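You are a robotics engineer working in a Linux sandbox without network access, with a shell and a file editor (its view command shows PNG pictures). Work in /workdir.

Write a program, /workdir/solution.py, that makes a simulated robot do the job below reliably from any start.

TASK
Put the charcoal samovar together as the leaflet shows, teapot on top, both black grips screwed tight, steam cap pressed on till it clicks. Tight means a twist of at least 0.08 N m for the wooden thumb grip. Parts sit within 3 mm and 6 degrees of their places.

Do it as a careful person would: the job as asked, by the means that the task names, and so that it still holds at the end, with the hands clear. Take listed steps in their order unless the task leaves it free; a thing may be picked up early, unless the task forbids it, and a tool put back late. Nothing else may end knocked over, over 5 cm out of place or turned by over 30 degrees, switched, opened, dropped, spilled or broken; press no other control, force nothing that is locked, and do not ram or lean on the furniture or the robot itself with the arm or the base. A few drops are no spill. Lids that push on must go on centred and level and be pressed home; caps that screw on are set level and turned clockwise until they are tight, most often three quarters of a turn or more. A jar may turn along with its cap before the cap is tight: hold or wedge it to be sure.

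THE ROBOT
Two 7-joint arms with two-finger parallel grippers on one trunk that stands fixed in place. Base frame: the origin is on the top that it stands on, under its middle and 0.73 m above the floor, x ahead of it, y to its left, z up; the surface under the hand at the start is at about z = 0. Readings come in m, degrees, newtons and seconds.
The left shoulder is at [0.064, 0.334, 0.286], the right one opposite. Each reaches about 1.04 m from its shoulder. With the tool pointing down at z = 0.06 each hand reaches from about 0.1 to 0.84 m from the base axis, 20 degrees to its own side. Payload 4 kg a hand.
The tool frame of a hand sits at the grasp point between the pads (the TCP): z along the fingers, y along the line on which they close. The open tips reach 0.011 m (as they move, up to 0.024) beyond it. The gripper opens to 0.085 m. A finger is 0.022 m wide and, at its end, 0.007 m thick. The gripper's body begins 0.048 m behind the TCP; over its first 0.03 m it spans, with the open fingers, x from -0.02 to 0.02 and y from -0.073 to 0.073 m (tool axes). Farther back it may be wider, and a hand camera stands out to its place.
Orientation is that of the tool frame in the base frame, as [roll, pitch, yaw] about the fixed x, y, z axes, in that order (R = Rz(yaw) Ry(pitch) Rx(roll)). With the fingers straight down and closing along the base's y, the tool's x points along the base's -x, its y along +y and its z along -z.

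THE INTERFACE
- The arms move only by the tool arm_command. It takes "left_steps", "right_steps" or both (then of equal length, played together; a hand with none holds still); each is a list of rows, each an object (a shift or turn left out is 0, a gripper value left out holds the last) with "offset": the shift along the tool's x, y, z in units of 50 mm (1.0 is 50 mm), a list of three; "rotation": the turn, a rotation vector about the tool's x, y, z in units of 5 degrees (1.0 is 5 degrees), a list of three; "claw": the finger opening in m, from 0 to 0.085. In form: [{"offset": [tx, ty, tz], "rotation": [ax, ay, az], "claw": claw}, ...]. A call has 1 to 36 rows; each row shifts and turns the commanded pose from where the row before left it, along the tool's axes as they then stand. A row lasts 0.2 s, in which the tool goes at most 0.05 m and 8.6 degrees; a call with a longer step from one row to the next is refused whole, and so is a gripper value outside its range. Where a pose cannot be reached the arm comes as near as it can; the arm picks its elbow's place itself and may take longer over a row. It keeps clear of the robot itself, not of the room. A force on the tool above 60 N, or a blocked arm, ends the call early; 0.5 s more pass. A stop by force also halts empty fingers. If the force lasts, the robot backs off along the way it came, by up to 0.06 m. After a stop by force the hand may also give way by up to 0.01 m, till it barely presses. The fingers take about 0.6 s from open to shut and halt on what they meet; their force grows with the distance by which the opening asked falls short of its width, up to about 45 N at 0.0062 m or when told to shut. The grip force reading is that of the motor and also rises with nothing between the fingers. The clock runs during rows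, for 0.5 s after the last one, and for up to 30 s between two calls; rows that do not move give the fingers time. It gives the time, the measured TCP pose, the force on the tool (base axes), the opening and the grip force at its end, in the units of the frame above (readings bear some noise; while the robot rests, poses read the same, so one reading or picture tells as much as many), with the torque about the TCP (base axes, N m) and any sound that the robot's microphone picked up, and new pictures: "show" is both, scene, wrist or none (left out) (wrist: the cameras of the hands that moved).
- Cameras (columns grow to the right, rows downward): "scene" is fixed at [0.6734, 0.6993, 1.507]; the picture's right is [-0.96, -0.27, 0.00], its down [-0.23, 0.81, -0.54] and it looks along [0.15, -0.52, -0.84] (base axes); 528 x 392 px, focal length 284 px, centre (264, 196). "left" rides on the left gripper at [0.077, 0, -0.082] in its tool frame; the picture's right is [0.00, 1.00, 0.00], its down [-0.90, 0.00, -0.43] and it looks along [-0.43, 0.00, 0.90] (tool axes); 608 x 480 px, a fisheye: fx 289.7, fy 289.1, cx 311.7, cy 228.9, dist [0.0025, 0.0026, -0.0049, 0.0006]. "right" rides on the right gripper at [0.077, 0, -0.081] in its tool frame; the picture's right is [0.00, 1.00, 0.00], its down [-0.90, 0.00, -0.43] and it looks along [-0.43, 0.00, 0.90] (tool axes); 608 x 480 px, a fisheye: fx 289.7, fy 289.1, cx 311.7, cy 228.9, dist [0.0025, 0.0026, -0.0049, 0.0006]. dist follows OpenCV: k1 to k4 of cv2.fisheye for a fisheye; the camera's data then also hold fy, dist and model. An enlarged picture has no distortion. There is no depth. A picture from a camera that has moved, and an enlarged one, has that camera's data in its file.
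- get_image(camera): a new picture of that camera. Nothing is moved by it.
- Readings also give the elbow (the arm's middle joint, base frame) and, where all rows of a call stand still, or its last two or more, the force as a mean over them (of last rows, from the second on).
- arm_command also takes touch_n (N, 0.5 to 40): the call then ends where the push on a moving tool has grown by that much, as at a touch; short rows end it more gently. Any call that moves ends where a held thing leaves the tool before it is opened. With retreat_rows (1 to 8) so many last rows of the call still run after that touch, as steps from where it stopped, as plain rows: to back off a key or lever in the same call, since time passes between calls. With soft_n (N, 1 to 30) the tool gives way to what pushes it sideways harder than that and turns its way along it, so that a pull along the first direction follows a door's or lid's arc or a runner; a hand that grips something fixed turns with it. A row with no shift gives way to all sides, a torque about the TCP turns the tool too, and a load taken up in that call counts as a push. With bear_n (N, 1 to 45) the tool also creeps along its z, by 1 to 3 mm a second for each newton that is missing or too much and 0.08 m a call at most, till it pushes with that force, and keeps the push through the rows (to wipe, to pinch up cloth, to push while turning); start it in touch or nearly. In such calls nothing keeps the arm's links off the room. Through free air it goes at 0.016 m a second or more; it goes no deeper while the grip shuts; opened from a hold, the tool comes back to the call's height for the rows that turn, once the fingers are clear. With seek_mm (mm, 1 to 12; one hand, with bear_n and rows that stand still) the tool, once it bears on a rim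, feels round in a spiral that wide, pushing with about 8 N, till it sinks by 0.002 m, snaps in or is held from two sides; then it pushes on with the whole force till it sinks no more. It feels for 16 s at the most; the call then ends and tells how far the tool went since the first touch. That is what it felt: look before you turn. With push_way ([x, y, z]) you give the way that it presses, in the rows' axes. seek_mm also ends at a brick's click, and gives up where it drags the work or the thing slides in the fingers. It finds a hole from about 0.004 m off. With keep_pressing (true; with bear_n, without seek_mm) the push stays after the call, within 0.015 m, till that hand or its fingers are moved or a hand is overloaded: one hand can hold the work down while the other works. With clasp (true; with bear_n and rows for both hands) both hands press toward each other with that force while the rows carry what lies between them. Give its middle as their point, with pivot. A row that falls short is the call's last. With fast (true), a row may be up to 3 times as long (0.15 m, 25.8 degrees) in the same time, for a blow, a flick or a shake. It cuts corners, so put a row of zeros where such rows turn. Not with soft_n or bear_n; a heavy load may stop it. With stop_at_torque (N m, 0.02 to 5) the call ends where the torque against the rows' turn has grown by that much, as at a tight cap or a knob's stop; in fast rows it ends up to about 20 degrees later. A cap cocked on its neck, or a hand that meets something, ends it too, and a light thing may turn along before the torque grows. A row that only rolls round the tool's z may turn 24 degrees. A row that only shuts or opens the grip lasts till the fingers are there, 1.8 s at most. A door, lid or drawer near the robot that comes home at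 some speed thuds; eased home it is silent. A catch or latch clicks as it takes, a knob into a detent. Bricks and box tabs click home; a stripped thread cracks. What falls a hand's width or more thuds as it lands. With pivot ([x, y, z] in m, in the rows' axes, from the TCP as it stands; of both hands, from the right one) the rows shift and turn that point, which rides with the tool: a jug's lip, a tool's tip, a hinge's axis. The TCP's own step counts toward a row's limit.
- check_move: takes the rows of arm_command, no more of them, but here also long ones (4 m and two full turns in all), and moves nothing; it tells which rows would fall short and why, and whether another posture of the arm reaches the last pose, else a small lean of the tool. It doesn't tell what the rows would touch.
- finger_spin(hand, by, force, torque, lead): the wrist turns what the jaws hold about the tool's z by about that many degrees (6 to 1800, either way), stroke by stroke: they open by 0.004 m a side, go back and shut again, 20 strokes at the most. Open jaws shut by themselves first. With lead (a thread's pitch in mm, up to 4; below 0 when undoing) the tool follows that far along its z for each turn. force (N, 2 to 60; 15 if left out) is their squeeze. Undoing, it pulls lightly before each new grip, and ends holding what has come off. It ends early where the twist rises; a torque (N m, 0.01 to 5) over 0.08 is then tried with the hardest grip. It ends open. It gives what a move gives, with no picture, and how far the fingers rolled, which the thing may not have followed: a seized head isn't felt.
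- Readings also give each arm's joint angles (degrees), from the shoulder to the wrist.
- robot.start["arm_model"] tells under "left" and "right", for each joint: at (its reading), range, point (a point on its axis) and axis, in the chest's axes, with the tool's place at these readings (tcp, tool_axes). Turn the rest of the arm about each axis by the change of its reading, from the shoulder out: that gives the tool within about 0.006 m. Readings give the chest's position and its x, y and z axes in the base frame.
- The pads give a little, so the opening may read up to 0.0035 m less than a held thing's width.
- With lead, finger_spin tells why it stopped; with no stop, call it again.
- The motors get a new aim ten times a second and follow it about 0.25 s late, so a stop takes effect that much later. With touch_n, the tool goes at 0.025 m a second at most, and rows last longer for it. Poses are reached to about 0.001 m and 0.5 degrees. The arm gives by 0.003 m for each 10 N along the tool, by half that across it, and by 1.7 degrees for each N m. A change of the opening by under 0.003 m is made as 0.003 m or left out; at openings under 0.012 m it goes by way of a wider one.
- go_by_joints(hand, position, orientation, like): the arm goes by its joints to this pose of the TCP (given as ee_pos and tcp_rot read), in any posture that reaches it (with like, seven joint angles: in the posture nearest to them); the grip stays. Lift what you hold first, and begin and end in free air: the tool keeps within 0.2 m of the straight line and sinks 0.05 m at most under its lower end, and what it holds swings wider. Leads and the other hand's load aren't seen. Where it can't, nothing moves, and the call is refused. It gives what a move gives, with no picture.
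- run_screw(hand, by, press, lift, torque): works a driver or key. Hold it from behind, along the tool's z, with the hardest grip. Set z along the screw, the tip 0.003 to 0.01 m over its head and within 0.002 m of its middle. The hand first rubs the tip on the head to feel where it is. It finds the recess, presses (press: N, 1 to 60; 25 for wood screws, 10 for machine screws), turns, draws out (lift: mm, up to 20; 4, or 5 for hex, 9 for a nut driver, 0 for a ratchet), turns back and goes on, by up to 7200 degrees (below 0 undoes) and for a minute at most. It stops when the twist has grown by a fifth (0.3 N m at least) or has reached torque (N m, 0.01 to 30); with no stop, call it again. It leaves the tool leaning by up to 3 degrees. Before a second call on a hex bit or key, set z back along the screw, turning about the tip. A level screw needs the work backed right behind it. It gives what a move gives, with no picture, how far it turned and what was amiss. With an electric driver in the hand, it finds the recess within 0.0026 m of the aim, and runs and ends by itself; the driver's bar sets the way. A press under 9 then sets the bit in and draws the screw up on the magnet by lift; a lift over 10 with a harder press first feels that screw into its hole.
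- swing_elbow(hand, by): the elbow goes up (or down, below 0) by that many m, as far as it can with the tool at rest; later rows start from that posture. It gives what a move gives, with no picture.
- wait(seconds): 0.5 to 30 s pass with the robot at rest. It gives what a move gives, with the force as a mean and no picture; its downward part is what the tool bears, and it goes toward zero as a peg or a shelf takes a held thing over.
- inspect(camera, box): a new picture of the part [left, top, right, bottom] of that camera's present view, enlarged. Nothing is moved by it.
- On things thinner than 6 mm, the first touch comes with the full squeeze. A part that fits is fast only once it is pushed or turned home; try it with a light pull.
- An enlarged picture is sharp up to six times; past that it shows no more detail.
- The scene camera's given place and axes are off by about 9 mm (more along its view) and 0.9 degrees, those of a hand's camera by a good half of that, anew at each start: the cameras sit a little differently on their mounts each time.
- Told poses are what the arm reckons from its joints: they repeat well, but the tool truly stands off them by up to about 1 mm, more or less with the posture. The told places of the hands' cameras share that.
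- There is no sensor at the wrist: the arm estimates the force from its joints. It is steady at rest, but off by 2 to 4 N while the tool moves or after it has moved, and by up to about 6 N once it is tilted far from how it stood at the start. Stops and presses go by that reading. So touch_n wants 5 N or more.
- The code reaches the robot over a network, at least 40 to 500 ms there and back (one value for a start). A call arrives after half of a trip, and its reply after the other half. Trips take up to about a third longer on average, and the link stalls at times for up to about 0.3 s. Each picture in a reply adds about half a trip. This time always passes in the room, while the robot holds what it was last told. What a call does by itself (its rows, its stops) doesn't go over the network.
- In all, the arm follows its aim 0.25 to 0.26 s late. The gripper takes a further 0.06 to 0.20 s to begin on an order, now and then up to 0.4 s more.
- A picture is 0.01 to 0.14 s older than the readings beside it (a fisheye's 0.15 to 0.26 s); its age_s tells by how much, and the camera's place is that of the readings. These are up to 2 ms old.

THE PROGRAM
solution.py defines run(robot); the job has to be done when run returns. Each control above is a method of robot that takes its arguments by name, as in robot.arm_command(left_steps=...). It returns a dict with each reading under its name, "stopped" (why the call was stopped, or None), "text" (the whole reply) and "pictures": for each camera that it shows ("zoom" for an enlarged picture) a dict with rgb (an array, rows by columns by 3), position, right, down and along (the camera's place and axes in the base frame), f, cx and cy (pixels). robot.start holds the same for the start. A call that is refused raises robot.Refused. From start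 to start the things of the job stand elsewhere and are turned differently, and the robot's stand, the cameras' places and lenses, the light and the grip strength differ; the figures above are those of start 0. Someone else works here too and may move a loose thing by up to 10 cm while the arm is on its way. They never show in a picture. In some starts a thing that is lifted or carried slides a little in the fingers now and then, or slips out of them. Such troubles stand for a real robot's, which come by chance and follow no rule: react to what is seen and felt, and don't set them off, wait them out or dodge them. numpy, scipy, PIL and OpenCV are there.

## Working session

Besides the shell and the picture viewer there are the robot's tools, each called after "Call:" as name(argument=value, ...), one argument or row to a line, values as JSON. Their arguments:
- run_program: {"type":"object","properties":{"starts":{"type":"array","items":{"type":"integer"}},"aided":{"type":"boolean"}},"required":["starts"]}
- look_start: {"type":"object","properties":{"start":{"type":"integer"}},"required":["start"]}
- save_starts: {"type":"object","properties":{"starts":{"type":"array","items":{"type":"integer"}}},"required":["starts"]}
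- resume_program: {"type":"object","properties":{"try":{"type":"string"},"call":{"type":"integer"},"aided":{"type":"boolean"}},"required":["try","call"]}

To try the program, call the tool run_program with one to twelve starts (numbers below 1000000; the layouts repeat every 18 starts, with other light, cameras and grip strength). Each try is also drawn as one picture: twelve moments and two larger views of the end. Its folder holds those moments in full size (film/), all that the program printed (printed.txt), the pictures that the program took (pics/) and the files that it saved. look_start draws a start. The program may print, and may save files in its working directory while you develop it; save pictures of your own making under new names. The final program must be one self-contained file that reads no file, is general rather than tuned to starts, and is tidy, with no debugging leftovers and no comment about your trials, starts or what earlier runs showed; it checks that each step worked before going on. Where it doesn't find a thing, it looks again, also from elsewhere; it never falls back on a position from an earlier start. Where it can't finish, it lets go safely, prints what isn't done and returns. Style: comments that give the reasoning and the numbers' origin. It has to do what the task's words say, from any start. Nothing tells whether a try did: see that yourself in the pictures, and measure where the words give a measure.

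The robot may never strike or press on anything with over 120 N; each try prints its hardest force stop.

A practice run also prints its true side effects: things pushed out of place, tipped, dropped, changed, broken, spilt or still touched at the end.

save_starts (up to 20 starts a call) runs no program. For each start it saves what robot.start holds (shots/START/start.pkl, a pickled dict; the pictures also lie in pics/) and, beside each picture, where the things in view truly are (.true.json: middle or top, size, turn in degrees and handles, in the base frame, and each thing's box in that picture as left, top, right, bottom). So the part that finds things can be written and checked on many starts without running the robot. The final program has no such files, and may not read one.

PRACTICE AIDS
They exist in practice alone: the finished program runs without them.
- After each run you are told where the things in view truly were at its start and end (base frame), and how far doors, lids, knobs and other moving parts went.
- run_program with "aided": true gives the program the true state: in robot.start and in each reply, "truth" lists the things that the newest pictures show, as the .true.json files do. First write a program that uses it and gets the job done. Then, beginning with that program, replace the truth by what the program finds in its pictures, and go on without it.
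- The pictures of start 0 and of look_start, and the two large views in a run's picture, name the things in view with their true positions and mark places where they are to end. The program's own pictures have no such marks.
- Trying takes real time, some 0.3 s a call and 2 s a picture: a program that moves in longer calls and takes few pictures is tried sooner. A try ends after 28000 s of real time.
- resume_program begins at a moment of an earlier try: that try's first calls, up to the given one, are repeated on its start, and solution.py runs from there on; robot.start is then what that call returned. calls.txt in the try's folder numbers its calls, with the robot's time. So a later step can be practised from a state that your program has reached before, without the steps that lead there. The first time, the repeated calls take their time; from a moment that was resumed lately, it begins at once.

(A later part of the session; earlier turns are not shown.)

```bash
cd /workdir; ls dev dev/src; wc -l dev/src/*.py; cat dev/build.sh; cat dev/src/10_math.py dev/src/20_shape.py
```

```text
dev:
build.sh
dim.py
dv.py
e1.py
e2.py
e3.py
e4.py
hooks.py
k.py
models0.py
rect.py
sheet.py
src
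t1.py
t2.py
t3.py
t4.py
tab.py
truthscene.py
xlib.py

dev/src:
10_math.py
20_shape.py
30_parts.py
35_hand.py
40_fit.py
45_search.py
50_arm.py
60_scene.py
65_eyes.py
70_plan.py
80_task.py
  101 dev/src/10_math.py
  128 dev/src/20_shape.py
   93 dev/src/30_parts.py
   51 dev/src/35_hand.py
  123 dev/src/40_fit.py
   63 dev/src/45_search.py
  119 dev/src/50_arm.py
   90 dev/src/60_scene.py
   81 dev/src/65_eyes.py
  150 dev/src/70_plan.py
   62 dev/src/80_task.py
 1061 total
#!/bin/sh
# usage: dev/build.sh [extra files appended]
cd /workdir && cat dev/src/*.py "$@" > solution.py && python -c "import ast;ast.parse(open('solution.py').read())" && wc -l solution.py
import itertools
from collections import namedtuple

import cv2
import numpy as np
from scipy.optimize import least_squares
from scipy.spatial.transform import Rotation

MM = 0.001
DEG = np.pi / 180
X, Y, Z = np.eye(3)


class Trouble(Exception):
    """A step did not go as planned; another look and another attempt may mend it."""


# ---------------------------------------------------------------- rigid motions (4 x 4 matrices, metres, radians)

def unit(v):
    v = np.asarray(v, float)
    return v / (np.linalg.norm(v, axis=-1, keepdims=True) + 1e-12)


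def frame(rotation=np.eye(3), position=(0, 0, 0)):
    """A pose, or a stack of poses if either argument is a stack."""
    pose = np.zeros(np.broadcast_shapes(np.shape(rotation)[:-2], np.shape(position)[:-1]) + (4, 4))
    pose[..., :3, :3], pose[..., :3, 3], pose[..., 3, 3] = rotation, position, 1
    return pose


def shift(v):
    return frame(position=v)


def turn(vector):
    return frame(Rotation.from_rotvec(vector).as_matrix())


def raised(pose, height):
    return shift(np.multiply.outer(height, Z)) @ pose


def inverse(pose):
    return np.linalg.inv(pose)


def carry(pose, points):
    """Points as moved by a pose, or by each of a stack of poses."""
    if pose.ndim > 2:
        return np.asarray(points) @ pose[..., :3, :3].swapaxes(-1, -2) + pose[..., None, :3, 3]
    return np.asarray(points) @ pose[:3, :3].T + pose[:3, 3]


def nudge(x):
    """The small motion with shift x[:3] and rotation vector x[3:6]."""
    return frame(cv2.Rodrigues(np.asarray(x[3:6], float))[0], x[:3])


def rotation_vector(pose):
    return Rotation.from_matrix(pose[..., :3, :3]).as_rotvec()


def swing(a, b):
    """The smallest turn that takes direction a to direction b."""
    axis = np.cross(a, b)
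    if np.linalg.norm(axis) < 1e-9:
        axis = np.cross(a, X if abs(a[0]) < 0.9 else Y)
    return turn(unit(axis) * angle_between(a, b))


def angle_between(a, b):
    return np.arccos(np.clip((unit(a) * unit(b)).sum(-1), -1, 1))


def heading(v):
    return np.arctan2(v[..., 1], v[..., 0])


def level(angle):
    return np.stack([np.cos(angle), np.sin(angle), np.zeros_like(angle)], -1)


def wrap(angle):
    return (angle + np.pi) % (2 * np.pi) - np.pi


def standing(position, yaw=0.0):
    return shift(position) @ turn(np.multiply.outer(yaw, Z))


def spins(count):
    """Turns about z that divide the full circle evenly."""
    return standing((0, 0, 0), np.arange(count) * 2 * np.pi / count)


def apart(a, b):
    """The distance of two places as seen from above."""
    return np.linalg.norm((np.asarray(a) - b)[..., :2], axis=-1)



# ---------------------------------------------------------------- shapes and the edges that they show

def lathe(profile, at=(0, 0, 0), axis=Z):
    """A turned piece. Its closed profile is (radius, height) pairs in mm: out along the foot, up, and back in."""
    return np.reshape(profile, (-1, 2)) * MM, shift(np.array(at) * MM) @ swing(Z, unit(axis))


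def rod(a, b, radius):
    length = np.linalg.norm(np.subtract(b, a))
    return lathe([0, 0, radius, 0, radius, length, 0, length], a, np.subtract(b, a))


def bent_rod(corners, radius):
    return [rod(a, b, radius) for a, b in zip(corners, corners[1:])]


def block(low, high, pose=np.eye(4)):
    """A box between two opposite corners (mm), as half its size and the pose of its middle."""
    return np.subtract(high, low) * MM / 2, pose @ shift(np.add(high, low) * MM / 2)


FAR = 30 * MM  # gaps wider than this are all alike


class Shape:
    """A rigid thing of turned pieces, tubes (their ends draw no edge), wires (edges only) and blocks (bulk only)."""

    def __init__(self, pieces=(), tubes=(), wires=(), blocks=()):
        self.pieces, self.wires, self.blocks = [*pieces, *tubes], np.reshape(wires, (-1, 2, 3)) * MM, blocks
        rings, bands = [], []
        cloud = [carry(pose, half * np.array(list(itertools.product((-1, 1), repeat=3)))) for half, pose in blocks]
        for k, (profile, pose) in enumerate(self.pieces):
            cloud += [carry(pose, r * level(np.arange(0, 2 * np.pi, min(0.008 / r, 0.5))) + z * Z)
                      for r, z in profile if r > 0]
            ahead = np.roll(profile, -1, 0)
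            normal = unit((ahead - profile) @ [[0, -1], [1, 0]])
            for i, (r, z) in enumerate(profile):
                if max(r, ahead[i, 0]) > 0:
                    bands.append([*pose[:3, 3], *pose[:3, 2], r, z, *ahead[i], *normal[i]])
                if r > 0 and k < len(pieces):
                    rings.append((pose, r, z, normal[i - 1], normal[i]))
        self.rings, self.bands, self.sampled = rings, np.reshape(bands, (-1, 12)), {}
        self.cloud = np.concatenate(cloud)
        self.low, self.high = self.cloud.min(0), self.cloud.max(0)
        self.middle = (self.low + self.high) / 2
        self.radius = np.linalg.norm(self.cloud - self.middle, axis=1).max()

    def distance(self, points):
        """How far points (own axes) are outside the shape, up to FAR; below zero inside."""
        gap = np.full(len(points), FAR)
        near = np.flatnonzero(((points > self.low - FAR) & (points < self.high + FAR)).all(1))
        for profile, pose in self.pieces if len(near) else ():
            x, y, z = ((points[near] - pose[:3, 3]) @ pose[:3, :3]).T
            flat = np.column_stack([np.hypot(x, y), z])
            close = ((flat > profile.min(0) - FAR) & (flat < profile.max(0) + FAR)).all(1)
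            (dr, dz), (run_r, run_z) = flat[close].T[..., None] - profile.T[:, None], (np.roll(profile, -1, 0) - profile).T
            s = np.clip((dr * run_r + dz * run_z) / (run_r ** 2 + run_z ** 2), 0, 1)
            walls_beyond = (((dz < 0) != (dz < run_z)) & ((dr * run_z < dz * run_r) == (run_z > 0))).sum(1)
            here = np.hypot(dr - s * run_r, dz - s * run_z).min(1) * (1 - 2 * (walls_beyond % 2))
            gap[near[close]] = np.minimum(gap[near[close]], here)
        for half, pose in self.blocks:
            over = np.abs((points[near] - pose[:3, 3]) @ pose[:3, :3]) - half
            gap[near] = np.minimum(gap[near], np.linalg.norm(np.maximum(over, 0), axis=1) + np.minimum(over.max(1), 0))
        return gap

    def ring_points(self, step):
        """Points round every corner of the profiles, with their tangents and the normals of the two faces there."""
        if step not in self.sampled:
            out = [np.zeros((0, 4, 3))]
            for pose, r, z, before, after in self.rings:
                t = np.linspace(0, 2 * np.pi, max(8, int(2 * np.pi * r / step)), endpoint=False)[:, None]
                out_ward, axis = np.cos(t) * pose[:3, 0] + np.sin(t) * pose[:3, 1], pose[:3, 2]
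                out.append(np.stack([pose[:3, 3] + r * out_ward + z * axis, np.cross(axis, out_ward),
                                     before[0] * out_ward + before[1] * axis,
                                     after[0] * out_ward + after[1] * axis], 1))
            self.sampled[step] = np.concatenate(out).transpose(1, 0, 2)
        return self.sampled[step]

    def hits(self, eye, points):
        """Where the rays from eye (0) through points (1) meet the surface: (rays, bands, 2), inf for a miss."""
        centre, axis, (r0, z0, r1, z1, nr, nz) = self.bands[:, :3], self.bands[:, 3:6], self.bands[:, 6:].T
        ray, off = points - eye, eye - centre
        z_eye, z_ray = (off * axis).sum(1), ray @ axis.T
        rr = (ray * ray).sum(1)[:, None] - z_ray ** 2, ray @ off.T - z_eye * z_ray, (off * off).sum(1) - z_eye ** 2
        k0, k1 = nr * r0 + nz * (z0 - z_eye), -nz * z_ray
        a, b, c = nr ** 2 * rr[0] - k1 ** 2, nr ** 2 * rr[1] - k0 * k1, nr ** 2 * rr[2] - k0 ** 2
        square = np.where(np.abs(nr) < 1e-6, 0, b * b - a * c)
        out = []
        for sign in (-1, 1):
            t = (-b + sign * np.sqrt(np.maximum(square, 0))) / (a + 1e-30)
            dr = np.sqrt(np.maximum(rr[0] * t * t + 2 * rr[1] * t + rr[2], 0)) - r0
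            dz = z_eye + t * z_ray - z0
            along = (dr * (r1 - r0) + dz * (z1 - z0)) / ((r1 - r0) ** 2 + (z1 - z0) ** 2)
            real = (square >= 0) & (along >= 0) & (along <= 1) & (np.abs(dr * nr + dz * nz) < 1e-5)
            out.append(np.where(real, t, np.inf))
        return np.stack(out, 2)

    def edges(self, eye, step):
        """The edges seen from eye (own axes), about step apart: points, tangents, outward normals, is-outline."""
        step = 1.25 ** round(np.log(step) / np.log(1.25))
        point, tangent, before, after = self.ring_points(step)
        front = [((eye - point) * n).sum(1) > 0 for n in (before, after)]
        # Corners blunter than about 40 degrees look rounded and show only where they form the outline.
        keep = (front[0] != front[1]) | (front[0] & ((before * after).sum(1) < np.cos(40 * DEG)))
        found = [(point[keep], tangent[keep], unit(before + after)[keep])]
        for band in self.bands:
            centre, axis, (r0, z0, r1, z1, nr, nz) = band[:3], band[3:6], band[6:]
            height = (eye - centre) @ axis
            toward = eye - centre - height * axis
            graze = (nr * r0 - nz * (height - z0)) / (nr * np.linalg.norm(toward) + 1e-12)
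            count = round(np.hypot(r1 - r0, z1 - z0) / step)
            if nr > 0 and abs(graze) < 1 and count:
                toward, s = unit(toward), (np.arange(count)[:, None] + 0.5) / count
                sideways = np.sqrt(1 - graze ** 2) * np.cross(axis, toward)
                for out_ward in (graze * toward + sideways, graze * toward - sideways):
                    run = (r1 - r0) * out_ward + (z1 - z0) * axis
                    found.append((centre + r0 * out_ward + z0 * axis + s * run, unit(run) + 0 * s,
                                  nr * out_ward + nz * axis + 0 * s))
        for a, b in self.wires:
            count = max(1, round(np.linalg.norm(b - a) / step))
            s = (np.arange(count)[:, None] + 0.5) / count
            found.append((a + s * (b - a), unit(b - a) + 0 * s, Z + 0 * s))
        point, tangent, normal = (np.concatenate(v) for v in zip(*found))
        first = self.hits(eye, point + 0.08 * MM * normal).min((1, 2), initial=np.inf)
        seen = first > 1
        return point[seen], tangent[seen], normal[seen], np.isinf(first[seen])
```

```bash
cd /workdir; cat dev/src/00*.py 2>/dev/null; cat dev/src/30_parts.py dev/src/35_hand.py
```

```text
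# ---------------------------------------------------------------- the samovar set (mm, measured from pictures)

BOARD_TOP = 12 * MM
BOARD_HALF = np.array([460, 165]) * MM

Hold = namedtuple("Hold", "low high width turns", defaults=[spins(24)])  # a stretch of the axis that the pads may pinch


class Thing:
    """Something on the table. pose (foot of its axis, z up along it) is None until it has been found."""

    def __init__(self, name, shape, pose=None):
        self.name, self.shape, self.pose = name, shape, pose

    @property
    def middle(self):
        return carry(self.pose, self.shape.middle)


class Part(Thing):
    """A loose part and where it belongs: at seat in its host's axes, in any of turns about its own axis.

    It first meets the host entry mm above that, is let go drop mm above it, and the hand may lean by lean degrees.
    """

    def __init__(self, name, shape, holds, host, seat, entry, turns=spins(24), drop=0, lean=35):
        super().__init__(name, shape)
        self.holds, self.host, self.seat, self.turns = holds, host, shift(np.array(seat) * MM), turns
        self.entry, self.drop, self.lean = entry * MM, drop * MM, lean * DEG
        self.round = len(turns) > 2
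        self.mounted = False

    def seats(self):
        return self.host.pose @ self.seat @ self.turns


def samovar_set():
    """The body, and the loose parts in the leaflet's order. The tap points along -y, the handles lie on the x axis."""
    body = Thing("samovar body", Shape(
        [lathe([67.8, 85, 71.4, 85, 71.4, 152, 73.4, 153.5, 71.9, 165, 67.8, 165]),
         lathe([15.8, 60, 19, 60, 19, 200, 15.8, 200]),
         lathe([0, 70, 11, 70, 11, 98, 7.2, 98, 6.1, 96.8, 6.1, 76, 0, 76], (0, -100, 0)),
         rod((98, -23.7, 145), (98, 23.7, 145), 7.1), rod((-98, -23.7, 145), (-98, 23.7, 145), 7.1)],
        [lathe([0, 48, 40, 50, 58, 60, 68, 74, 71, 85, 67.8, 85, 55, 66, 0, 62]),
         rod((0, -70, 84), (0, -91, 84), 6.3), *bent_rod([(0, -109, 82), (0, -122, 82), (0, -128, 77), (0, -130, 60)], 4.6)],
        blocks=[block((-52, -52, 0), (52, 52, 50)), block((66, -30, 120), (102, 30, 146)),
                block((-102, -30, 120), (-66, 30, 146))]))
    bow = [lathe([4.45, 0, 5.7, -2.17, 8.2, -2.17, 9.45, 0, 8.2, 2.17, 5.7, 2.17], at, Y)
           for at in ((-8, 0, 38), (8, 0, 38), (0, 0, 50))]
    key = Part("tap key", Shape([lathe([0, 0, 4, 0, 5.5, 1.5, 5.5, 20, 9, 20, 9, 24, 4, 24, 4, 32, 0, 32]), *bow]),
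               [Hold(41, 59, 4.3, spins(2)), Hold(36, 40, 34.9, spins(4)[1::2])], body, (0, -100, 78), 20, spins(2))
    posts = [lathe([0, 9, 2.3, 9, 2.3, 18.3, 0, 18.3], (x, 0, 0)) for x in (-55, 55)]
    vent = lathe([0, 9, 4.3, 9, 4.3, 18.2, 3.3, 19.2, 0, 19.2], (0, -55, 0))
    cover = Part("ring cover", Shape([lathe([19.8, 5, 64.5, 5, 64.5, 0, 67.3, 0, 67.3, 5, 74, 5, 74, 8, 60, 10, 25, 11.5,
                                             25, 25.5, 19.8, 25.5]), *posts, vent]),
                 [Hold(12, 25.5, 50)], body, (0, 0, 160), 36, spins(1))
    grips = [Part(f"{side} thumb grip", Shape([lathe([2.8, 0, 8.1, 0, 6.6, 6.1, 10.3, 9.6, 11.25, 12.2, 11.25, 21.9,
                                                      8.1, 25.5, 0, 26, 0, 10, 2.8, 10])]),
                  [Hold(12.2, 21.9, 22.5)], cover, (x, 0, 10), 8.3, lean=0) for side, x in (("left", -55), ("right", 55))]
    cap = Part("steam cap", Shape([lathe([5.4, 0, 8, 0, 8, 14.4, 5, 17.5, 0, 17.5, 0, 12, 4.5, 12, 4.5, 1])]),
               [Hold(0, 14.4, 16)], cover, (0, -55, 10), 9.2)
    damper = Part("chimney damper", Shape([lathe([0, 0, 14.2, 0, 15.2, 1, 15.2, 8, 18.5, 8, 18.5, 11, 7, 11, 7, 23,
                                                  5, 25, 0, 25])]),
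                  [Hold(11, 23, 14), Hold(8, 11, 37)], body, (0, 0, 192), 8)
    crown = Part("teapot crown", Shape([lathe([20.8, 0, 23.5, 0, 23.5, 18, 29, 30, 29, 46, 25.7, 46, 25.7, 42.5,
                                               19.8, 38, 19.8, 1])]),
                 [Hold(30, 46, 58)], body, (0, 0, 185.5), 18)
    handle = [(-35, 0, 52), (-53, 0, 55), (-63, 0, 52), (-68, 0, 42), (-67, 0, 32), (-61, 0, 26), (-41, 0, 23)]
    spout = [(41, 0, 27), (55, 0, 34), (62, 0, 52), (70, 0, 62)]
    pot = Part("brewing teapot", Shape([lathe([0, 0, 24, 0, 24, 4, 33, 12, 40, 22, 42.6, 34.5, 40, 43, 35, 52, 29.7, 57,
                                               25.5, 60.5, 25.5, 66, 21.4, 66, 21.4, 58, 38, 40, 38, 25, 0, 5])],
                                       bent_rod(handle, 4.5) + bent_rod(spout, 5.3)),
               [Hold(60.5, 66, 51)], crown, (0, 0, 42.5), 4, spins(1))
    infuser = Part("leaf infuser", Shape([lathe([0, 0, 18.8, 0, 20.8, 2, 20.8, 35, 25.5, 35, 25.5, 37, 18.1, 37,
                                                 18.1, 3, 0, 3])]),
                   [Hold(35, 37, 51)], pot, (0, 0, 31), 35, drop=5)
    lid = Part("teapot cover", Shape([lathe([0, 0, 16.5, 0, 17.7, 1.2, 17.7, 7, 25.5, 7, 25.5, 10, 7, 16, 7, 26,
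                                             4, 29, 0, 29])]),
               [Hold(16, 26, 14), Hold(7, 10, 51)], infuser, (0, 0, 30), 7)
    return body, [key, cover, *grips, cap, damper, crown, pot, infuser, lid]


def furnishings():
    """The board, the wooden peg that stands on it, and the leaflet; origins lie on the table, x along the long side."""
    x, y = BOARD_HALF / MM
    corners = [(-x, -y, 12), (x, -y, 12), (x, y, 12), (-x, y, 12)]
    board = Shape(wires=list(zip(corners, corners[1:] + corners[:1])), blocks=[block((-x, -y, 0), (x, y, 12))])
    peg = Shape([lathe([0, 0, 10, 0, 10, 24, 6, 24, 6, 4, 0, 4])])
    card = turn(-X * 30 * DEG)
    leaflet = Shape(blocks=[block((-210, 0, 0), (210, 40, 305), card)])
    return Thing("board", board), Thing("peg", peg), Thing("leaflet", leaflet)


# ---------------------------------------------------------------- the hand's outline (tool axes)

OPEN = 0.085
DOWN = turn(Y * np.pi)
MOUNT = frame(np.column_stack([Y, unit([-0.9028, 0, -0.43]), unit([-0.43, 0, 0.9028])]), (0.0769, 0, -0.0818))
PAD_HALF, PAD_LENGTH = 11 * MM, 37.5 * MM


def tip_reach(opening):
    """How far the finger tips stand beyond the TCP: the pads swing on 57 mm links, from 11 mm (open) to 24 mm."""
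    return np.sqrt(0.05715 ** 2 - (opening / 2 - 0.0049) ** 2) - 0.0326


def hand_bars(opening):
    """The hand as bars, in mm: the two ends (y, z) of the middle line, half the width, and the span in x."""
    face, tip = opening / 2 / MM, tip_reach(opening) / MM
    joint, elbow = (face + 8, tip - 45), (face + 26, tip - 50)
    finger = [((face + 3.3, tip), (face + 3.3, tip - 37.5), 3.3, -11, 11),
              ((face + 10, tip - 6), (face + 10, tip - 42), 3.5, -7.5, 7.5),
              ((face + 7, tip - 38), (12.7, -80), 7, -19, 19),
              (joint, (face + 32, tip - 50), 7, -13.5, 13.5),
              (elbow, (63, -108 + 1.4 * tip), 7, -14, 14)]
    mirrored = [((-a[0], a[1]), (-b[0], b[1]), *rest) for a, b, *rest in finger]
    return finger + mirrored + [((0, -46), (0, -78), 27, -17, 17), ((0, -78), (0, -140), 40, -36, 36)]


UNSEEN_BARS = [((0, -140), (0, -300), 43, -43, 43), ((0, -72), (0, -126), 20, 36, 90)]  # the wrist and the camera


def bar_points(bar, gap):
    """Points on a bar's surface, at most gap (mm) apart."""
    a, b, half, x0, x1 = np.array(bar[0], float), np.array(bar[1], float), *bar[2:]
    counts = [int(size / gap) + 2 for size in (np.linalg.norm(b - a), 2 * half, x1 - x0)]
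    grid = np.stack(np.meshgrid(*[np.linspace(0, 1, n) for n in counts]), -1).reshape(-1, 3)
    s, t, u = grid[((grid == 0) | (grid == 1)).any(1)].T
    flat = a + s[:, None] * (b - a) + (2 * t[:, None] - 1) * half * (unit(b - a) @ [[0, 1], [-1, 0]])
    return np.column_stack([x0 + u * (x1 - x0), flat]) * MM


def hand_points(opening, gap):
    """Points on the hand's surface: gap (mm) apart on the fingers, twice that on the bulkier pieces behind them."""
    return np.concatenate([bar_points(bar, gap if bar[2] < 10 else 2 * gap) for bar in hand_bars(opening) + UNSEEN_BARS])


def tip_points(opening):
    """Points on the pads' ends, where a grasp is tightest; the inner ones keep 1.5 mm off what is pinched."""
    across = np.linspace(-PAD_HALF, PAD_HALF, 9)
    return np.array([(x, side * (opening / 2 + depth * MM), tip_reach(opening))
                     for side in (-1, 1) for depth, xs in ((1.5, across), (6.6, across[::8])) for x in xs])
```

```bash
cd /workdir; cat dev/src/40_fit.py dev/src/45_search.py
```

```text
# ---------------------------------------------------------------- pictures, and fitting shapes to them

class View:
    """An enlarged (pinhole) picture. told is the camera's told pose, fix the error of its mount."""

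    def __init__(self, picture, fix=np.eye(4)):
        axes = np.column_stack([picture["right"], picture["down"], picture["along"]])
        self.told = frame(Rotation.from_matrix(axes).as_matrix(), picture["position"])
        self.camera = self.told @ fix
        self.rgb, self.f = picture["rgb"], picture["f"]
        self.centre = np.array([picture["cx"], picture["cy"]]) - 0.5
        self.free = np.zeros(self.rgb.shape[:2], np.uint8)
        self.free[4:-4, 4:-4] = 1
        self.blockers = []  # shapes that may hide what is looked for, each with its pose as seen from the camera
        # The root lifts the faint edges of black parts to a par with those of bright ones.
        tone = cv2.GaussianBlur(np.sqrt(self.rgb.astype(np.float32) + 8) * 16, (0, 0), 1.0)
        self.slopes = [cv2.Sobel(tone, cv2.CV_32F, *order, scale=1 / 8) for order in ((1, 0), (0, 1))]
        self.grain = max(0.35, float(np.quantile(np.linalg.norm(self.slopes[0][::3, ::3], axis=2), 0.3)))

    def pixels(self, points):
        """Columns and rows of points that are given in the camera's axes."""
        return self.centre + self.f * points[..., :2] / np.maximum(points[..., 2:], 1e-3)

    def project(self, points):
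        return self.pixels(carry(inverse(self.camera), points))

    def on_level(self, pixels, height):
        """Where the rays through pixels meet the level plane at that height."""
        flat = (np.asarray(pixels) - self.centre) / self.f
        ray = np.concatenate([flat, np.ones_like(flat[..., :1])], -1) @ self.camera[:3, :3].T
        return self.camera[:3, 3] + ray * (height - self.camera[2, 3]) / np.minimum(ray[..., 2:], -1e-6)

    def sees(self, pixels):
        return sample(self.free, pixels, cv2.INTER_NEAREST) > 0

    def outline(self, shape, pose, spacing=5):
        """A shape's edges (pose in the camera's axes) that the picture can show: points, pixels, outward normals."""
        step = spacing * max(pose[2, 3], 0.05) / self.f
        point, tangent, normal, outer = shape.edges(inverse(pose)[:3, 3], step)
        pixel, ahead, beside = (self.pixels(carry(pose, point + 1e-4 * d)) for d in (0, tangent, normal))
        across = unit(ahead - pixel) @ [[0, -1], [1, 0]]
        across *= np.where(((beside - pixel) * across).sum(1) < 0, -1, 1)[:, None]
        # Edges that run toward the camera are drawn short; they count by their length in the picture.
        length = np.minimum(np.linalg.norm(ahead - pixel, axis=1) * step / 1e-4 / spacing, 1.5)
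        keep = self.sees(pixel)
        for other, its_pose in self.blockers:
            into = inverse(its_pose)
            keep[keep] = other.hits(into[:3, 3], carry(into @ pose, point[keep])).min((1, 2), initial=9) > 0.995
        return point[keep], pixel[keep], across[keep], length[keep], outer[keep]

    def crossings(self, pixel, across, reach):
        """How surely a sharp edge crosses each normal (0 to 1), and at which offset, in steps of one pixel."""
        steps = np.arange(-reach - 3, reach + 4, dtype=float)
        along = across @ [[0, 1], [-1, 0]]
        line = pixel[:, None] + steps[:, None] * across[:, None]
        sx, sy = (sum(sample(s, line + k * along[:, None]) for k in (-1.5, 0, 1.5)) / 3 for s in self.slopes)
        rise = np.linalg.norm(sx * across[:, None, :1] + sy * across[:, None, 1:], axis=2)
        skew = np.linalg.norm(sx * along[:, None, :1] + sy * along[:, None, 1:], axis=2)[:, 3:-3]
        mid, left, right = rise[:, 3:-3], rise[:, 2:-4], rise[:, 4:-2]
        # Shadows and reflections are soft: only what stands out from the slope 3 px to the side counts.
        sharp = np.maximum(mid - np.minimum(rise[:, :-6], rise[:, 6:]) / 2 - (rise[:, :-6] + rise[:, 6:]) / 4, 0)
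        sure = sharp ** 2 / (sharp ** 2 + (2.5 * self.grain) ** 2) / (1 + (skew / (0.35 * mid + 1e-6)) ** 4)
        peak = (mid >= left) & (mid > right) & self.sees(line[:, 3:-3])
        offset = steps[3:-3] + np.clip((right - left) / (2 * (2 * mid - left - right) + 1e-6), -0.5, 0.5)
        return sure * peak, offset


def sample(image, pixels, how=cv2.INTER_LINEAR):
    where = np.clip(pixels, -99, 9999).astype(np.float32)
    if where.size == 0:
        return np.zeros(where.shape[:-1] + image.shape[2:], image.dtype)
    grid = where.reshape(-1, where.shape[-2], 2)
    return cv2.remap(image, grid, None, how).reshape(where.shape[:-1] + image.shape[2:])


def solve(shape, views, place, spread, widths, x=None, spacing=5):
    """Finds the numbers x for which the shape, at place(x, view) in each camera's axes, lies on the pictures' edges.

    spread is how far each number is expected to be from zero. Each round pairs the model's edges with those in the
    picture within about one of widths (px). Also returns the share and the length (px) of the edges that were met.
    """
    spread = np.asarray(spread, float)
    x = np.zeros(len(spread)) if x is None else np.array(x, float)
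    loose = np.flatnonzero(spread)
    for width in widths:
        normal, pull = np.diag(spread[loose] ** -2.0), -x[loose] / spread[loose] ** 2
        met = total = 0.0
        for view in views:
            pose = place(x, view)
            point, pixel, across, length, _ = view.outline(shape, pose, spacing)
            if not len(point):
                continue
            sure, offset = view.crossings(pixel, across, int(2.5 * width + 1))
            near = sure * np.exp(-0.5 * (offset / width) ** 2)
            met += length @ (sure * np.exp(-0.5 * offset ** 2)).max(1)
            total += length.sum()
            if width < 2:
                near = near * (near == near.max(1, keepdims=True))
            weight = near.sum(1)
            miss = (near * offset).sum(1) / (weight + 1e-9)
            # Neighbouring points share their errors, so each is taken as good to no better than 1 px.
            weight = length * weight / (weight + 0.3) / max(1.0, width / 2) ** 2
            moved = [view.pixels(carry(place(x + 1e-5 * np.eye(len(x))[i], view), point)) for i in loose]
            slope = (((np.array(moved) - pixel) * across).sum(2) / 1e-5).T
            normal += slope.T @ (slope * weight[:, None])
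            pull += slope.T @ (weight * miss)
        x[loose] += np.linalg.solve(normal, pull)
    return x, met / max(total, 1.0), met * spacing


COARSE = (8, 8, 6, 6, 4, 4, 3, 2)
FINE = (3, 2, 1.5, 1.2, 1, 1)
Match = namedtuple("Match", "pose share length")


def fit(shape, views, pose, spread, widths=COARSE + FINE, pivot=None, x=None, spacing=5):
    """Refines a pose. spread is along and about the pivot's axes, by default the shape's own, at its middle."""
    pivot = pose @ shift(shape.middle[2] * Z) if pivot is None else pivot
    before, after = {view: inverse(view.camera) @ pivot for view in views}, inverse(pivot) @ pose
    x, share, length = solve(shape, views, lambda x, view: before[view] @ nudge(x) @ after, spread, widths, x, spacing)
    return Match(pivot @ nudge(x) @ after, share, length)


def hide_hand(view, opening):
    """Marks the part of a picture that the camera's own hand covers."""
    to_camera = inverse(view.camera) @ view.told @ inverse(MOUNT)
    covered = np.zeros_like(view.free)
    for bar in hand_bars(opening):
        points = carry(to_camera, bar_points(bar, 15))
        points = points[points[:, 2] > 0.015]
        if len(points) > 2:
            cv2.fillConvexPoly(covered, cv2.convexHull(view.pixels(points).round().astype(np.int32)), 1)
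    margin = 2 * int(0.004 * view.f) + 3
    view.free[cv2.dilate(covered, np.ones((margin, margin), np.uint8)) > 0] = 0


def edge_maps(view, cell):
    """For each of twelve directions, how clearly a sharp edge with that normal passes each cell of the picture."""
    sx, sy = view.slopes
    xx, xy, yy = (cv2.GaussianBlur((a * b).sum(2), (0, 0), 1.0) for a, b in ((sx, sx), (sx, sy), (sy, sy)))
    size = np.sqrt((sx * sx + sy * sy).sum(2))
    sharp = np.maximum(size - cv2.GaussianBlur(size, (0, 0), 3.0), 0)
    sure = sharp ** 2 / (sharp ** 2 + (2 * view.grain) ** 2) * view.free
    spin = np.hypot(xx - yy, 2 * xy) + 1e-6
    maps = []
    for k in range(12):
        alike = ((xx - yy) * np.cos(k * np.pi / 6) + 2 * xy * np.sin(k * np.pi / 6)) / spin
        wide = cv2.dilate(sure * np.maximum(alike, 0) ** 4, np.ones((cell, cell), np.uint8))
        maps.append(cv2.GaussianBlur(wide, (0, 0), 0.6 * cell)[::cell, ::cell])
    maps = np.array(maps, np.float32)
    # Texture answers in all directions; taking off the mean keeps it from passing for an outline.
    return maps - 0.5 * maps.mean(0)


def search(shape, view, poses, reach, blur, keep):
    """Slides each pose up to reach across the picture, in steps of about blur (both m); returns the best ones."""
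    to_camera = inverse(view.camera)
    scale = view.f / (to_camera @ poses[0])[2, 3]
    cell = max(2, round(blur * scale))
    n = max(1, round(reach * scale / cell))
    maps = np.pad(edge_maps(view, cell), ((0, 0), (n, n + 1), (n, n + 1)))
    windows = np.lib.stride_tricks.sliding_window_view(maps, (2 * n + 1, 2 * n + 1), (1, 2))
    found = []
    for pose in poses:
        seen = to_camera @ pose
        _, pixel, across, length, outer = view.outline(shape, seen, 2.5 * cell)
        if len(pixel) < 6:
            continue
        column, row = (pixel / cell).round().astype(int).T
        bins = (np.arctan2(across[:, 1], across[:, 0]) / np.pi * 12).round().astype(int) % 12
        weight = length * (1 + outer)
        score = np.tensordot(weight, windows[bins, row, column], 1) / weight.sum() ** 0.75
        r, c = np.unravel_index(score.argmax(), score.shape)
        slide = np.array([c - n, r - n, 0]) * cell * seen[2, 3] / view.f
        # Sliding changes the side from which the thing is seen, so it is turned along with the line of sight.
        spin = swing(seen[:3, 3], seen[:3, 3] + slide)[:3, :3]
        found.append((score.max(), view.camera @ frame(spin @ seen[:3, :3], seen[:3, 3] + slide)))
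    return [pose for _, pose in sorted(found, key=lambda f: -f[0])[:keep]]


def directions(count):
    """Unit vectors spread evenly over the sphere, from straight up to straight down."""
    z, t = np.linspace(1, -1, count), np.arange(count) * np.pi * (3 - np.sqrt(5))
    return np.column_stack([np.sqrt(1 - z * z) * np.cos(t), np.sqrt(1 - z * z) * np.sin(t), z])
```

```bash
cd /workdir; cat dev/src/50_arm.py dev/src/60_scene.py
```

```text
# ---------------------------------------------------------------- one arm

UPPER_ARM, FOREARM, WRIST = 0.4209, 0.3144, 0.3096  # from the joints' places in robot.start["arm_model"]


def lean_and_yaw(poses):
    """Splits tool poses into the swing from straight down (a rotation vector) and the heading of x before it."""
    x, z = poses[..., :3, 0], poses[..., :3, 2]
    return (unit(np.cross(-Z, z)) * angle_between(-Z, z)[..., None],
            heading(x + x[..., 2:] / (1.0001 - z[..., 2:]) * (z - Z)))


def tool_pose(position, yaw, lean=np.zeros(3)):
    return shift(position) @ turn(lean) @ standing((0, 0, 0), yaw + np.pi) @ DOWN


class Arm:
    def __init__(self, robot, side):
        self.robot, self.side = robot, side
        start = robot.start
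        chest = frame(np.transpose(start["chest axes"]), start["chest position"])
        self.shoulder = carry(chest, start["arm_model"][side]["point"][1])
        self.lens = start["pictures"][side]
        self.fix = np.eye(4)  # the camera's true place in its told axes
        self.load = self.held = None  # the part in the fingers, and its pose in the tool's axes
        # Home lies beside the work and above the leaflet, with every joint far from its end.
        outward = np.sign(self.shoulder[1]) * 25 * DEG
        self.home = tool_pose(self.shoulder + 0.42 * level(outward) + 0.085 * Z, outward)
        self.note(start)

    def note(self, reply):
        self.reply, self.opening = reply, reply[self.side + "_opening"]
        axes = Rotation.from_euler("xyz", reply[self.side + "_tcp_rot"], degrees=True).as_matrix()
        self.pose = frame(axes, reply[self.side + "_ee_pos"])
        return reply["stopped"]

    def posture(self, poses):
        """With the elbow up: the span from shoulder to wrist, the wrist's bearing and bend, and the tool's roll."""
        wrist = poses[..., :3, 3] - WRIST * poses[..., :3, 2] - self.shoulder
        span, bearing = np.linalg.norm(wrist, axis=-1), heading(wrist)
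        pitch = np.arcsin(wrist[..., 2] / span) - np.arccos(
            np.clip((span ** 2 + FOREARM ** 2 - UPPER_ARM ** 2) / (2 * span * FOREARM), -1, 1))
        forearm = np.cos(pitch)[..., None] * level(bearing) + np.sin(pitch)[..., None] * Z
        return span, bearing, angle_between(forearm, poses[..., :3, 2]), wrap(lean_and_yaw(poses)[1] - bearing)

    def strain(self, poses):
        """How near tool poses come to the joints' ends: 0 at ease, about 1 at a limit, infinite beyond it."""
        span, _, bend, roll = self.posture(poses)
        # The elbow's range gives spans of 0.25 to 0.735 m; the wrist bends by 117 and rolls by 175 degrees.
        room = np.array([(span - 0.26) / 0.05, (0.725 - span) / 0.04, (115 * DEG - bend) / (12 * DEG),
                         (165 * DEG - np.abs(roll)) / (80 * DEG)])
        return np.where((room > 0).all(0), (np.maximum(1 - room, 0) ** 2).sum(0), np.inf)

    def rows(self, poses):
        steps = inverse(np.array([self.pose, *poses[:-1]])) @ poses
        return [{"offset": list(offset / 0.05), "rotation": list(vector / (5 * DEG))}
                for offset, vector in zip(steps[:, :3, 3], rotation_vector(steps))]

    def command(self, rows, **options):
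        return self.note(self.robot.arm_command(**{self.side + "_steps": rows}, **options))

    def can_follow(self, poses):
        return "fall short" not in self.robot.check_move(**{self.side + "_steps": self.rows(poses)})["text"]

    def curve(self, goal, count, first=np.zeros(3), second=np.zeros(3)):
        """Poses from here to goal along a cubic curve, whose two control points are pulled off the straight line."""
        u = np.linspace(0, 1, count)[:, None]
        ends = np.array([self.pose, goal])
        (here, there), (leans, yaws), (_, bearings, _, rolls) = ends[:, :3, 3], lean_and_yaw(ends), self.posture(ends)
        position = here + u * (there - here) + 3 * u * (1 - u) * ((1 - u) * first + u * second)
        # Going by the wrist's roll, not by the shorter way round, keeps the last joint off its end.
        sweep = wrap(yaws[1] - yaws[0])
        if abs(sweep) > 20 * DEG:
            sweep = rolls[1] - rolls[0] + wrap(bearings[1] - bearings[0])
        return tool_pose(position, yaws[0] + u[:, 0] * sweep, leans[0] + u * (leans[1] - leans[0]))

    def follow(self, path, pace=0.04, **options):
        """Runs along a dense path, at most pace (m) and 7.5 degrees to a row. Returns why it was stopped, if it was."""
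        steps = inverse(path[:-1]) @ path[1:]
        effort = np.cumsum([0, *np.maximum(np.linalg.norm(steps[:, :3, 3], axis=1) / pace,
                                           np.linalg.norm(rotation_vector(steps), axis=1) / (7.5 * DEG))])
        ends = np.linspace(0, effort[-1], int(effort[-1] / 31) + 2)
        for begin, end in zip(ends, ends[1:]):
            # Two slower rows ease each end of a call, and two that stand still let the arm settle.
            count = int(end - begin) + 3
            speed = np.minimum(np.minimum(np.arange(1, count + 1), np.arange(count, 0, -1)), 3)
            marks = np.searchsorted(effort, begin + (end - begin) * np.cumsum(speed) / speed.sum() - 1e-9)
            if self.command(self.rows(path[marks]) + [{}] * 2, **options):
                return self.reply["stopped"]
        return None

    def slide(self, goal, pace=0.02, **options):
        """Goes straight to goal."""
        return self.follow(self.curve(goal, 1000), pace, **options)

    def fingers(self, opening):
        self.command([{"claw": float(min(opening, OPEN))}])

    def unwind(self):
        """Goes home by the joints, into the posture with the elbow up and the wrist's roll in mid range."""
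        angles = Rotation.from_matrix(self.home[:3, :3]).as_euler("xyz", degrees=True)
        self.note(self.robot.go_by_joints(hand=self.side, position=list(self.home[:3, 3]), orientation=list(angles),
                                          like=[-25, 15, 0, 80, 0, 85, 0]))

    def look(self, point, radius):
        """An enlarged picture of the ball of that radius round point."""
        x, y, z = carry(inverse(self.pose @ MOUNT @ self.fix), point)
        # The fisheye maps angles off its axis evenly to pixels; a box under 102 px would show no more detail.
        middle = [self.lens["cx"], self.lens["cy"]] + self.lens["f"] * np.arctan2(np.hypot(x, y), z) * unit([x, y])
        half = np.clip(1.08 * self.lens["f"] * np.arctan2(radius, np.linalg.norm([x, y, z])), 51, 220)
        middle = np.clip(middle, half, np.array(self.lens["rgb"].shape[1::-1]) - half)
        box = [int(v) for v in (*(middle - half), *(middle + half))]
        view = View(self.robot.inspect(camera=self.side, box=box)["pictures"]["zoom"], self.fix)
        hide_hand(view, self.opening)
        # The camera's told place is steadier than the tool's reading.
        self.pose = view.told @ inverse(MOUNT)
        return view


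# ---------------------------------------------------------------- the table, and ways across it

class Scene:
    """What is known to stand where, and how an arm gets about among it."""

    def __init__(self, robot):
        self.robot = robot
        self.arms = [Arm(robot, "left"), Arm(robot, "right")]
        self.body, self.parts = samovar_set()
        self.board, self.peg, self.leaflet = furnishings()
        self.posts = [Thing("arm's foot", Shape([rod((0, 0, 0), (0, 0, 340), 50)]), shift(arm.shoulder * (1, 1, 0)))
                      for arm in self.arms]

    def things(self, *but):
        """All that stands somewhere known, apart from the board."""
        loads = [arm.load for arm in self.arms]
        return [thing for thing in (self.body, *self.parts, self.peg, self.leaflet, *self.posts)
                if thing.pose is not None and thing not in (*but, *loads)]

    def gap(self, points, things):
        """The least distance of each group of points (last two axes) from the things, up to FAR."""
        flat = points.reshape(-1, 3)
        gap, low, high = np.full(len(flat), FAR), flat.min(0), flat.max(0)
        for thing in things:
            if np.linalg.norm(thing.middle - np.clip(thing.middle, low, high)) < thing.shape.radius + FAR:
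                gap = np.minimum(gap, thing.shape.distance(carry(inverse(thing.pose), flat)))
        return gap.reshape(points.shape[:-1]).min(-1)

    def ground(self, points, margin=2 * MM):
        """The height of the table or the board under points; the board counts as margin wider."""
        if self.board.pose is None:
            return np.full(points.shape[:-1], BOARD_TOP)
        return BOARD_TOP * (np.abs(carry(inverse(self.board.pose), points)[..., :2]) < BOARD_HALF + margin).all(-1)

    def height(self, points):
        """The least height of each group of points over the ground."""
        return (points[..., 2] - self.ground(points)).min(-1)

    def route(self, arm, goal):
        """Clear curves to goal, as the pulls on their control points, the shortest first."""
        outline = hand_points(arm.opening, 14)
        if arm.load:
            outline = np.concatenate([outline, carry(arm.held, arm.load.shape.cloud)])
        random = np.random.default_rng(0)
        across = (goal[:3, 3] - arm.pose[:3, 3]) * (1, 1, 0) / 3
        choices = []
        for size in np.linspace(0, 1, 160):
            # Most curves rise first and come down last; some also bow sideways, round what is too tall to cross.
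            bow = size * random.normal(0, 0.14, 3) * (1, 1, 0)
            pulls = [bow + size * (random.normal(0, 0.04, 3) + random.uniform(0, 0.45) * Z)
                     + random.uniform(0, min(1, 4 * size)) * sign * across for sign in (-1, 1)]
            path = arm.curve(goal, 40, *pulls)
            run = np.cumsum([0, *np.linalg.norm(np.diff(path[:, :3, 3], axis=0), axis=1)])
            strain = arm.strain(path[2:])
            if np.isfinite(strain).all():
                choices.append((run[-1] + 0.05 * strain.mean(), pulls, path, run))
        for _, pulls, path, run in sorted(choices, key=lambda choice: choice[0]):
            points = carry(path, outline)
            gap = np.minimum(self.gap(points, self.things()), self.height(points))
            # A way keeps 25 mm off everything, except where its ends are nearer than that.
            needed = np.minimum(np.minimum(gap[0] + 0.25 * run, gap[-1] + 0.25 * (run[-1] - run)) - 2 * MM, 25 * MM)
            if (gap >= needed).all():
                yield pulls

    def travel(self, arm, goal, onward=()):
        """Takes the hand to goal by a clear way, if it can go on from there through the poses onward."""
        for other in self.arms:
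            if other is not arm and np.linalg.norm(other.pose[:3, 3] - other.home[:3, 3]) > 0.03:
                self.go_home(other)
        for pulls in itertools.islice(self.route(arm, goal), 4):
            if arm.can_follow(np.array([*arm.curve(goal, 21, *pulls)[1:], *onward])):
                if arm.follow(arm.curve(goal, 1500, *pulls)):
                    raise Trouble(f"the {arm.side} arm was stopped: {arm.reply['stopped']}")
                return True
        return False

    def go_home(self, arm):
        if not self.travel(arm, arm.home):
            raise Trouble(f"the {arm.side} arm finds no way home")

    def reach(self, arm, goal, onward=()):
        """Like travel, but where no way leads there from here, it tries again from home with the joints unwound."""
        if self.travel(arm, goal, onward):
            return True
        self.go_home(arm)
        if not arm.load:
            arm.unwind()
        return self.travel(arm, goal, onward)
```

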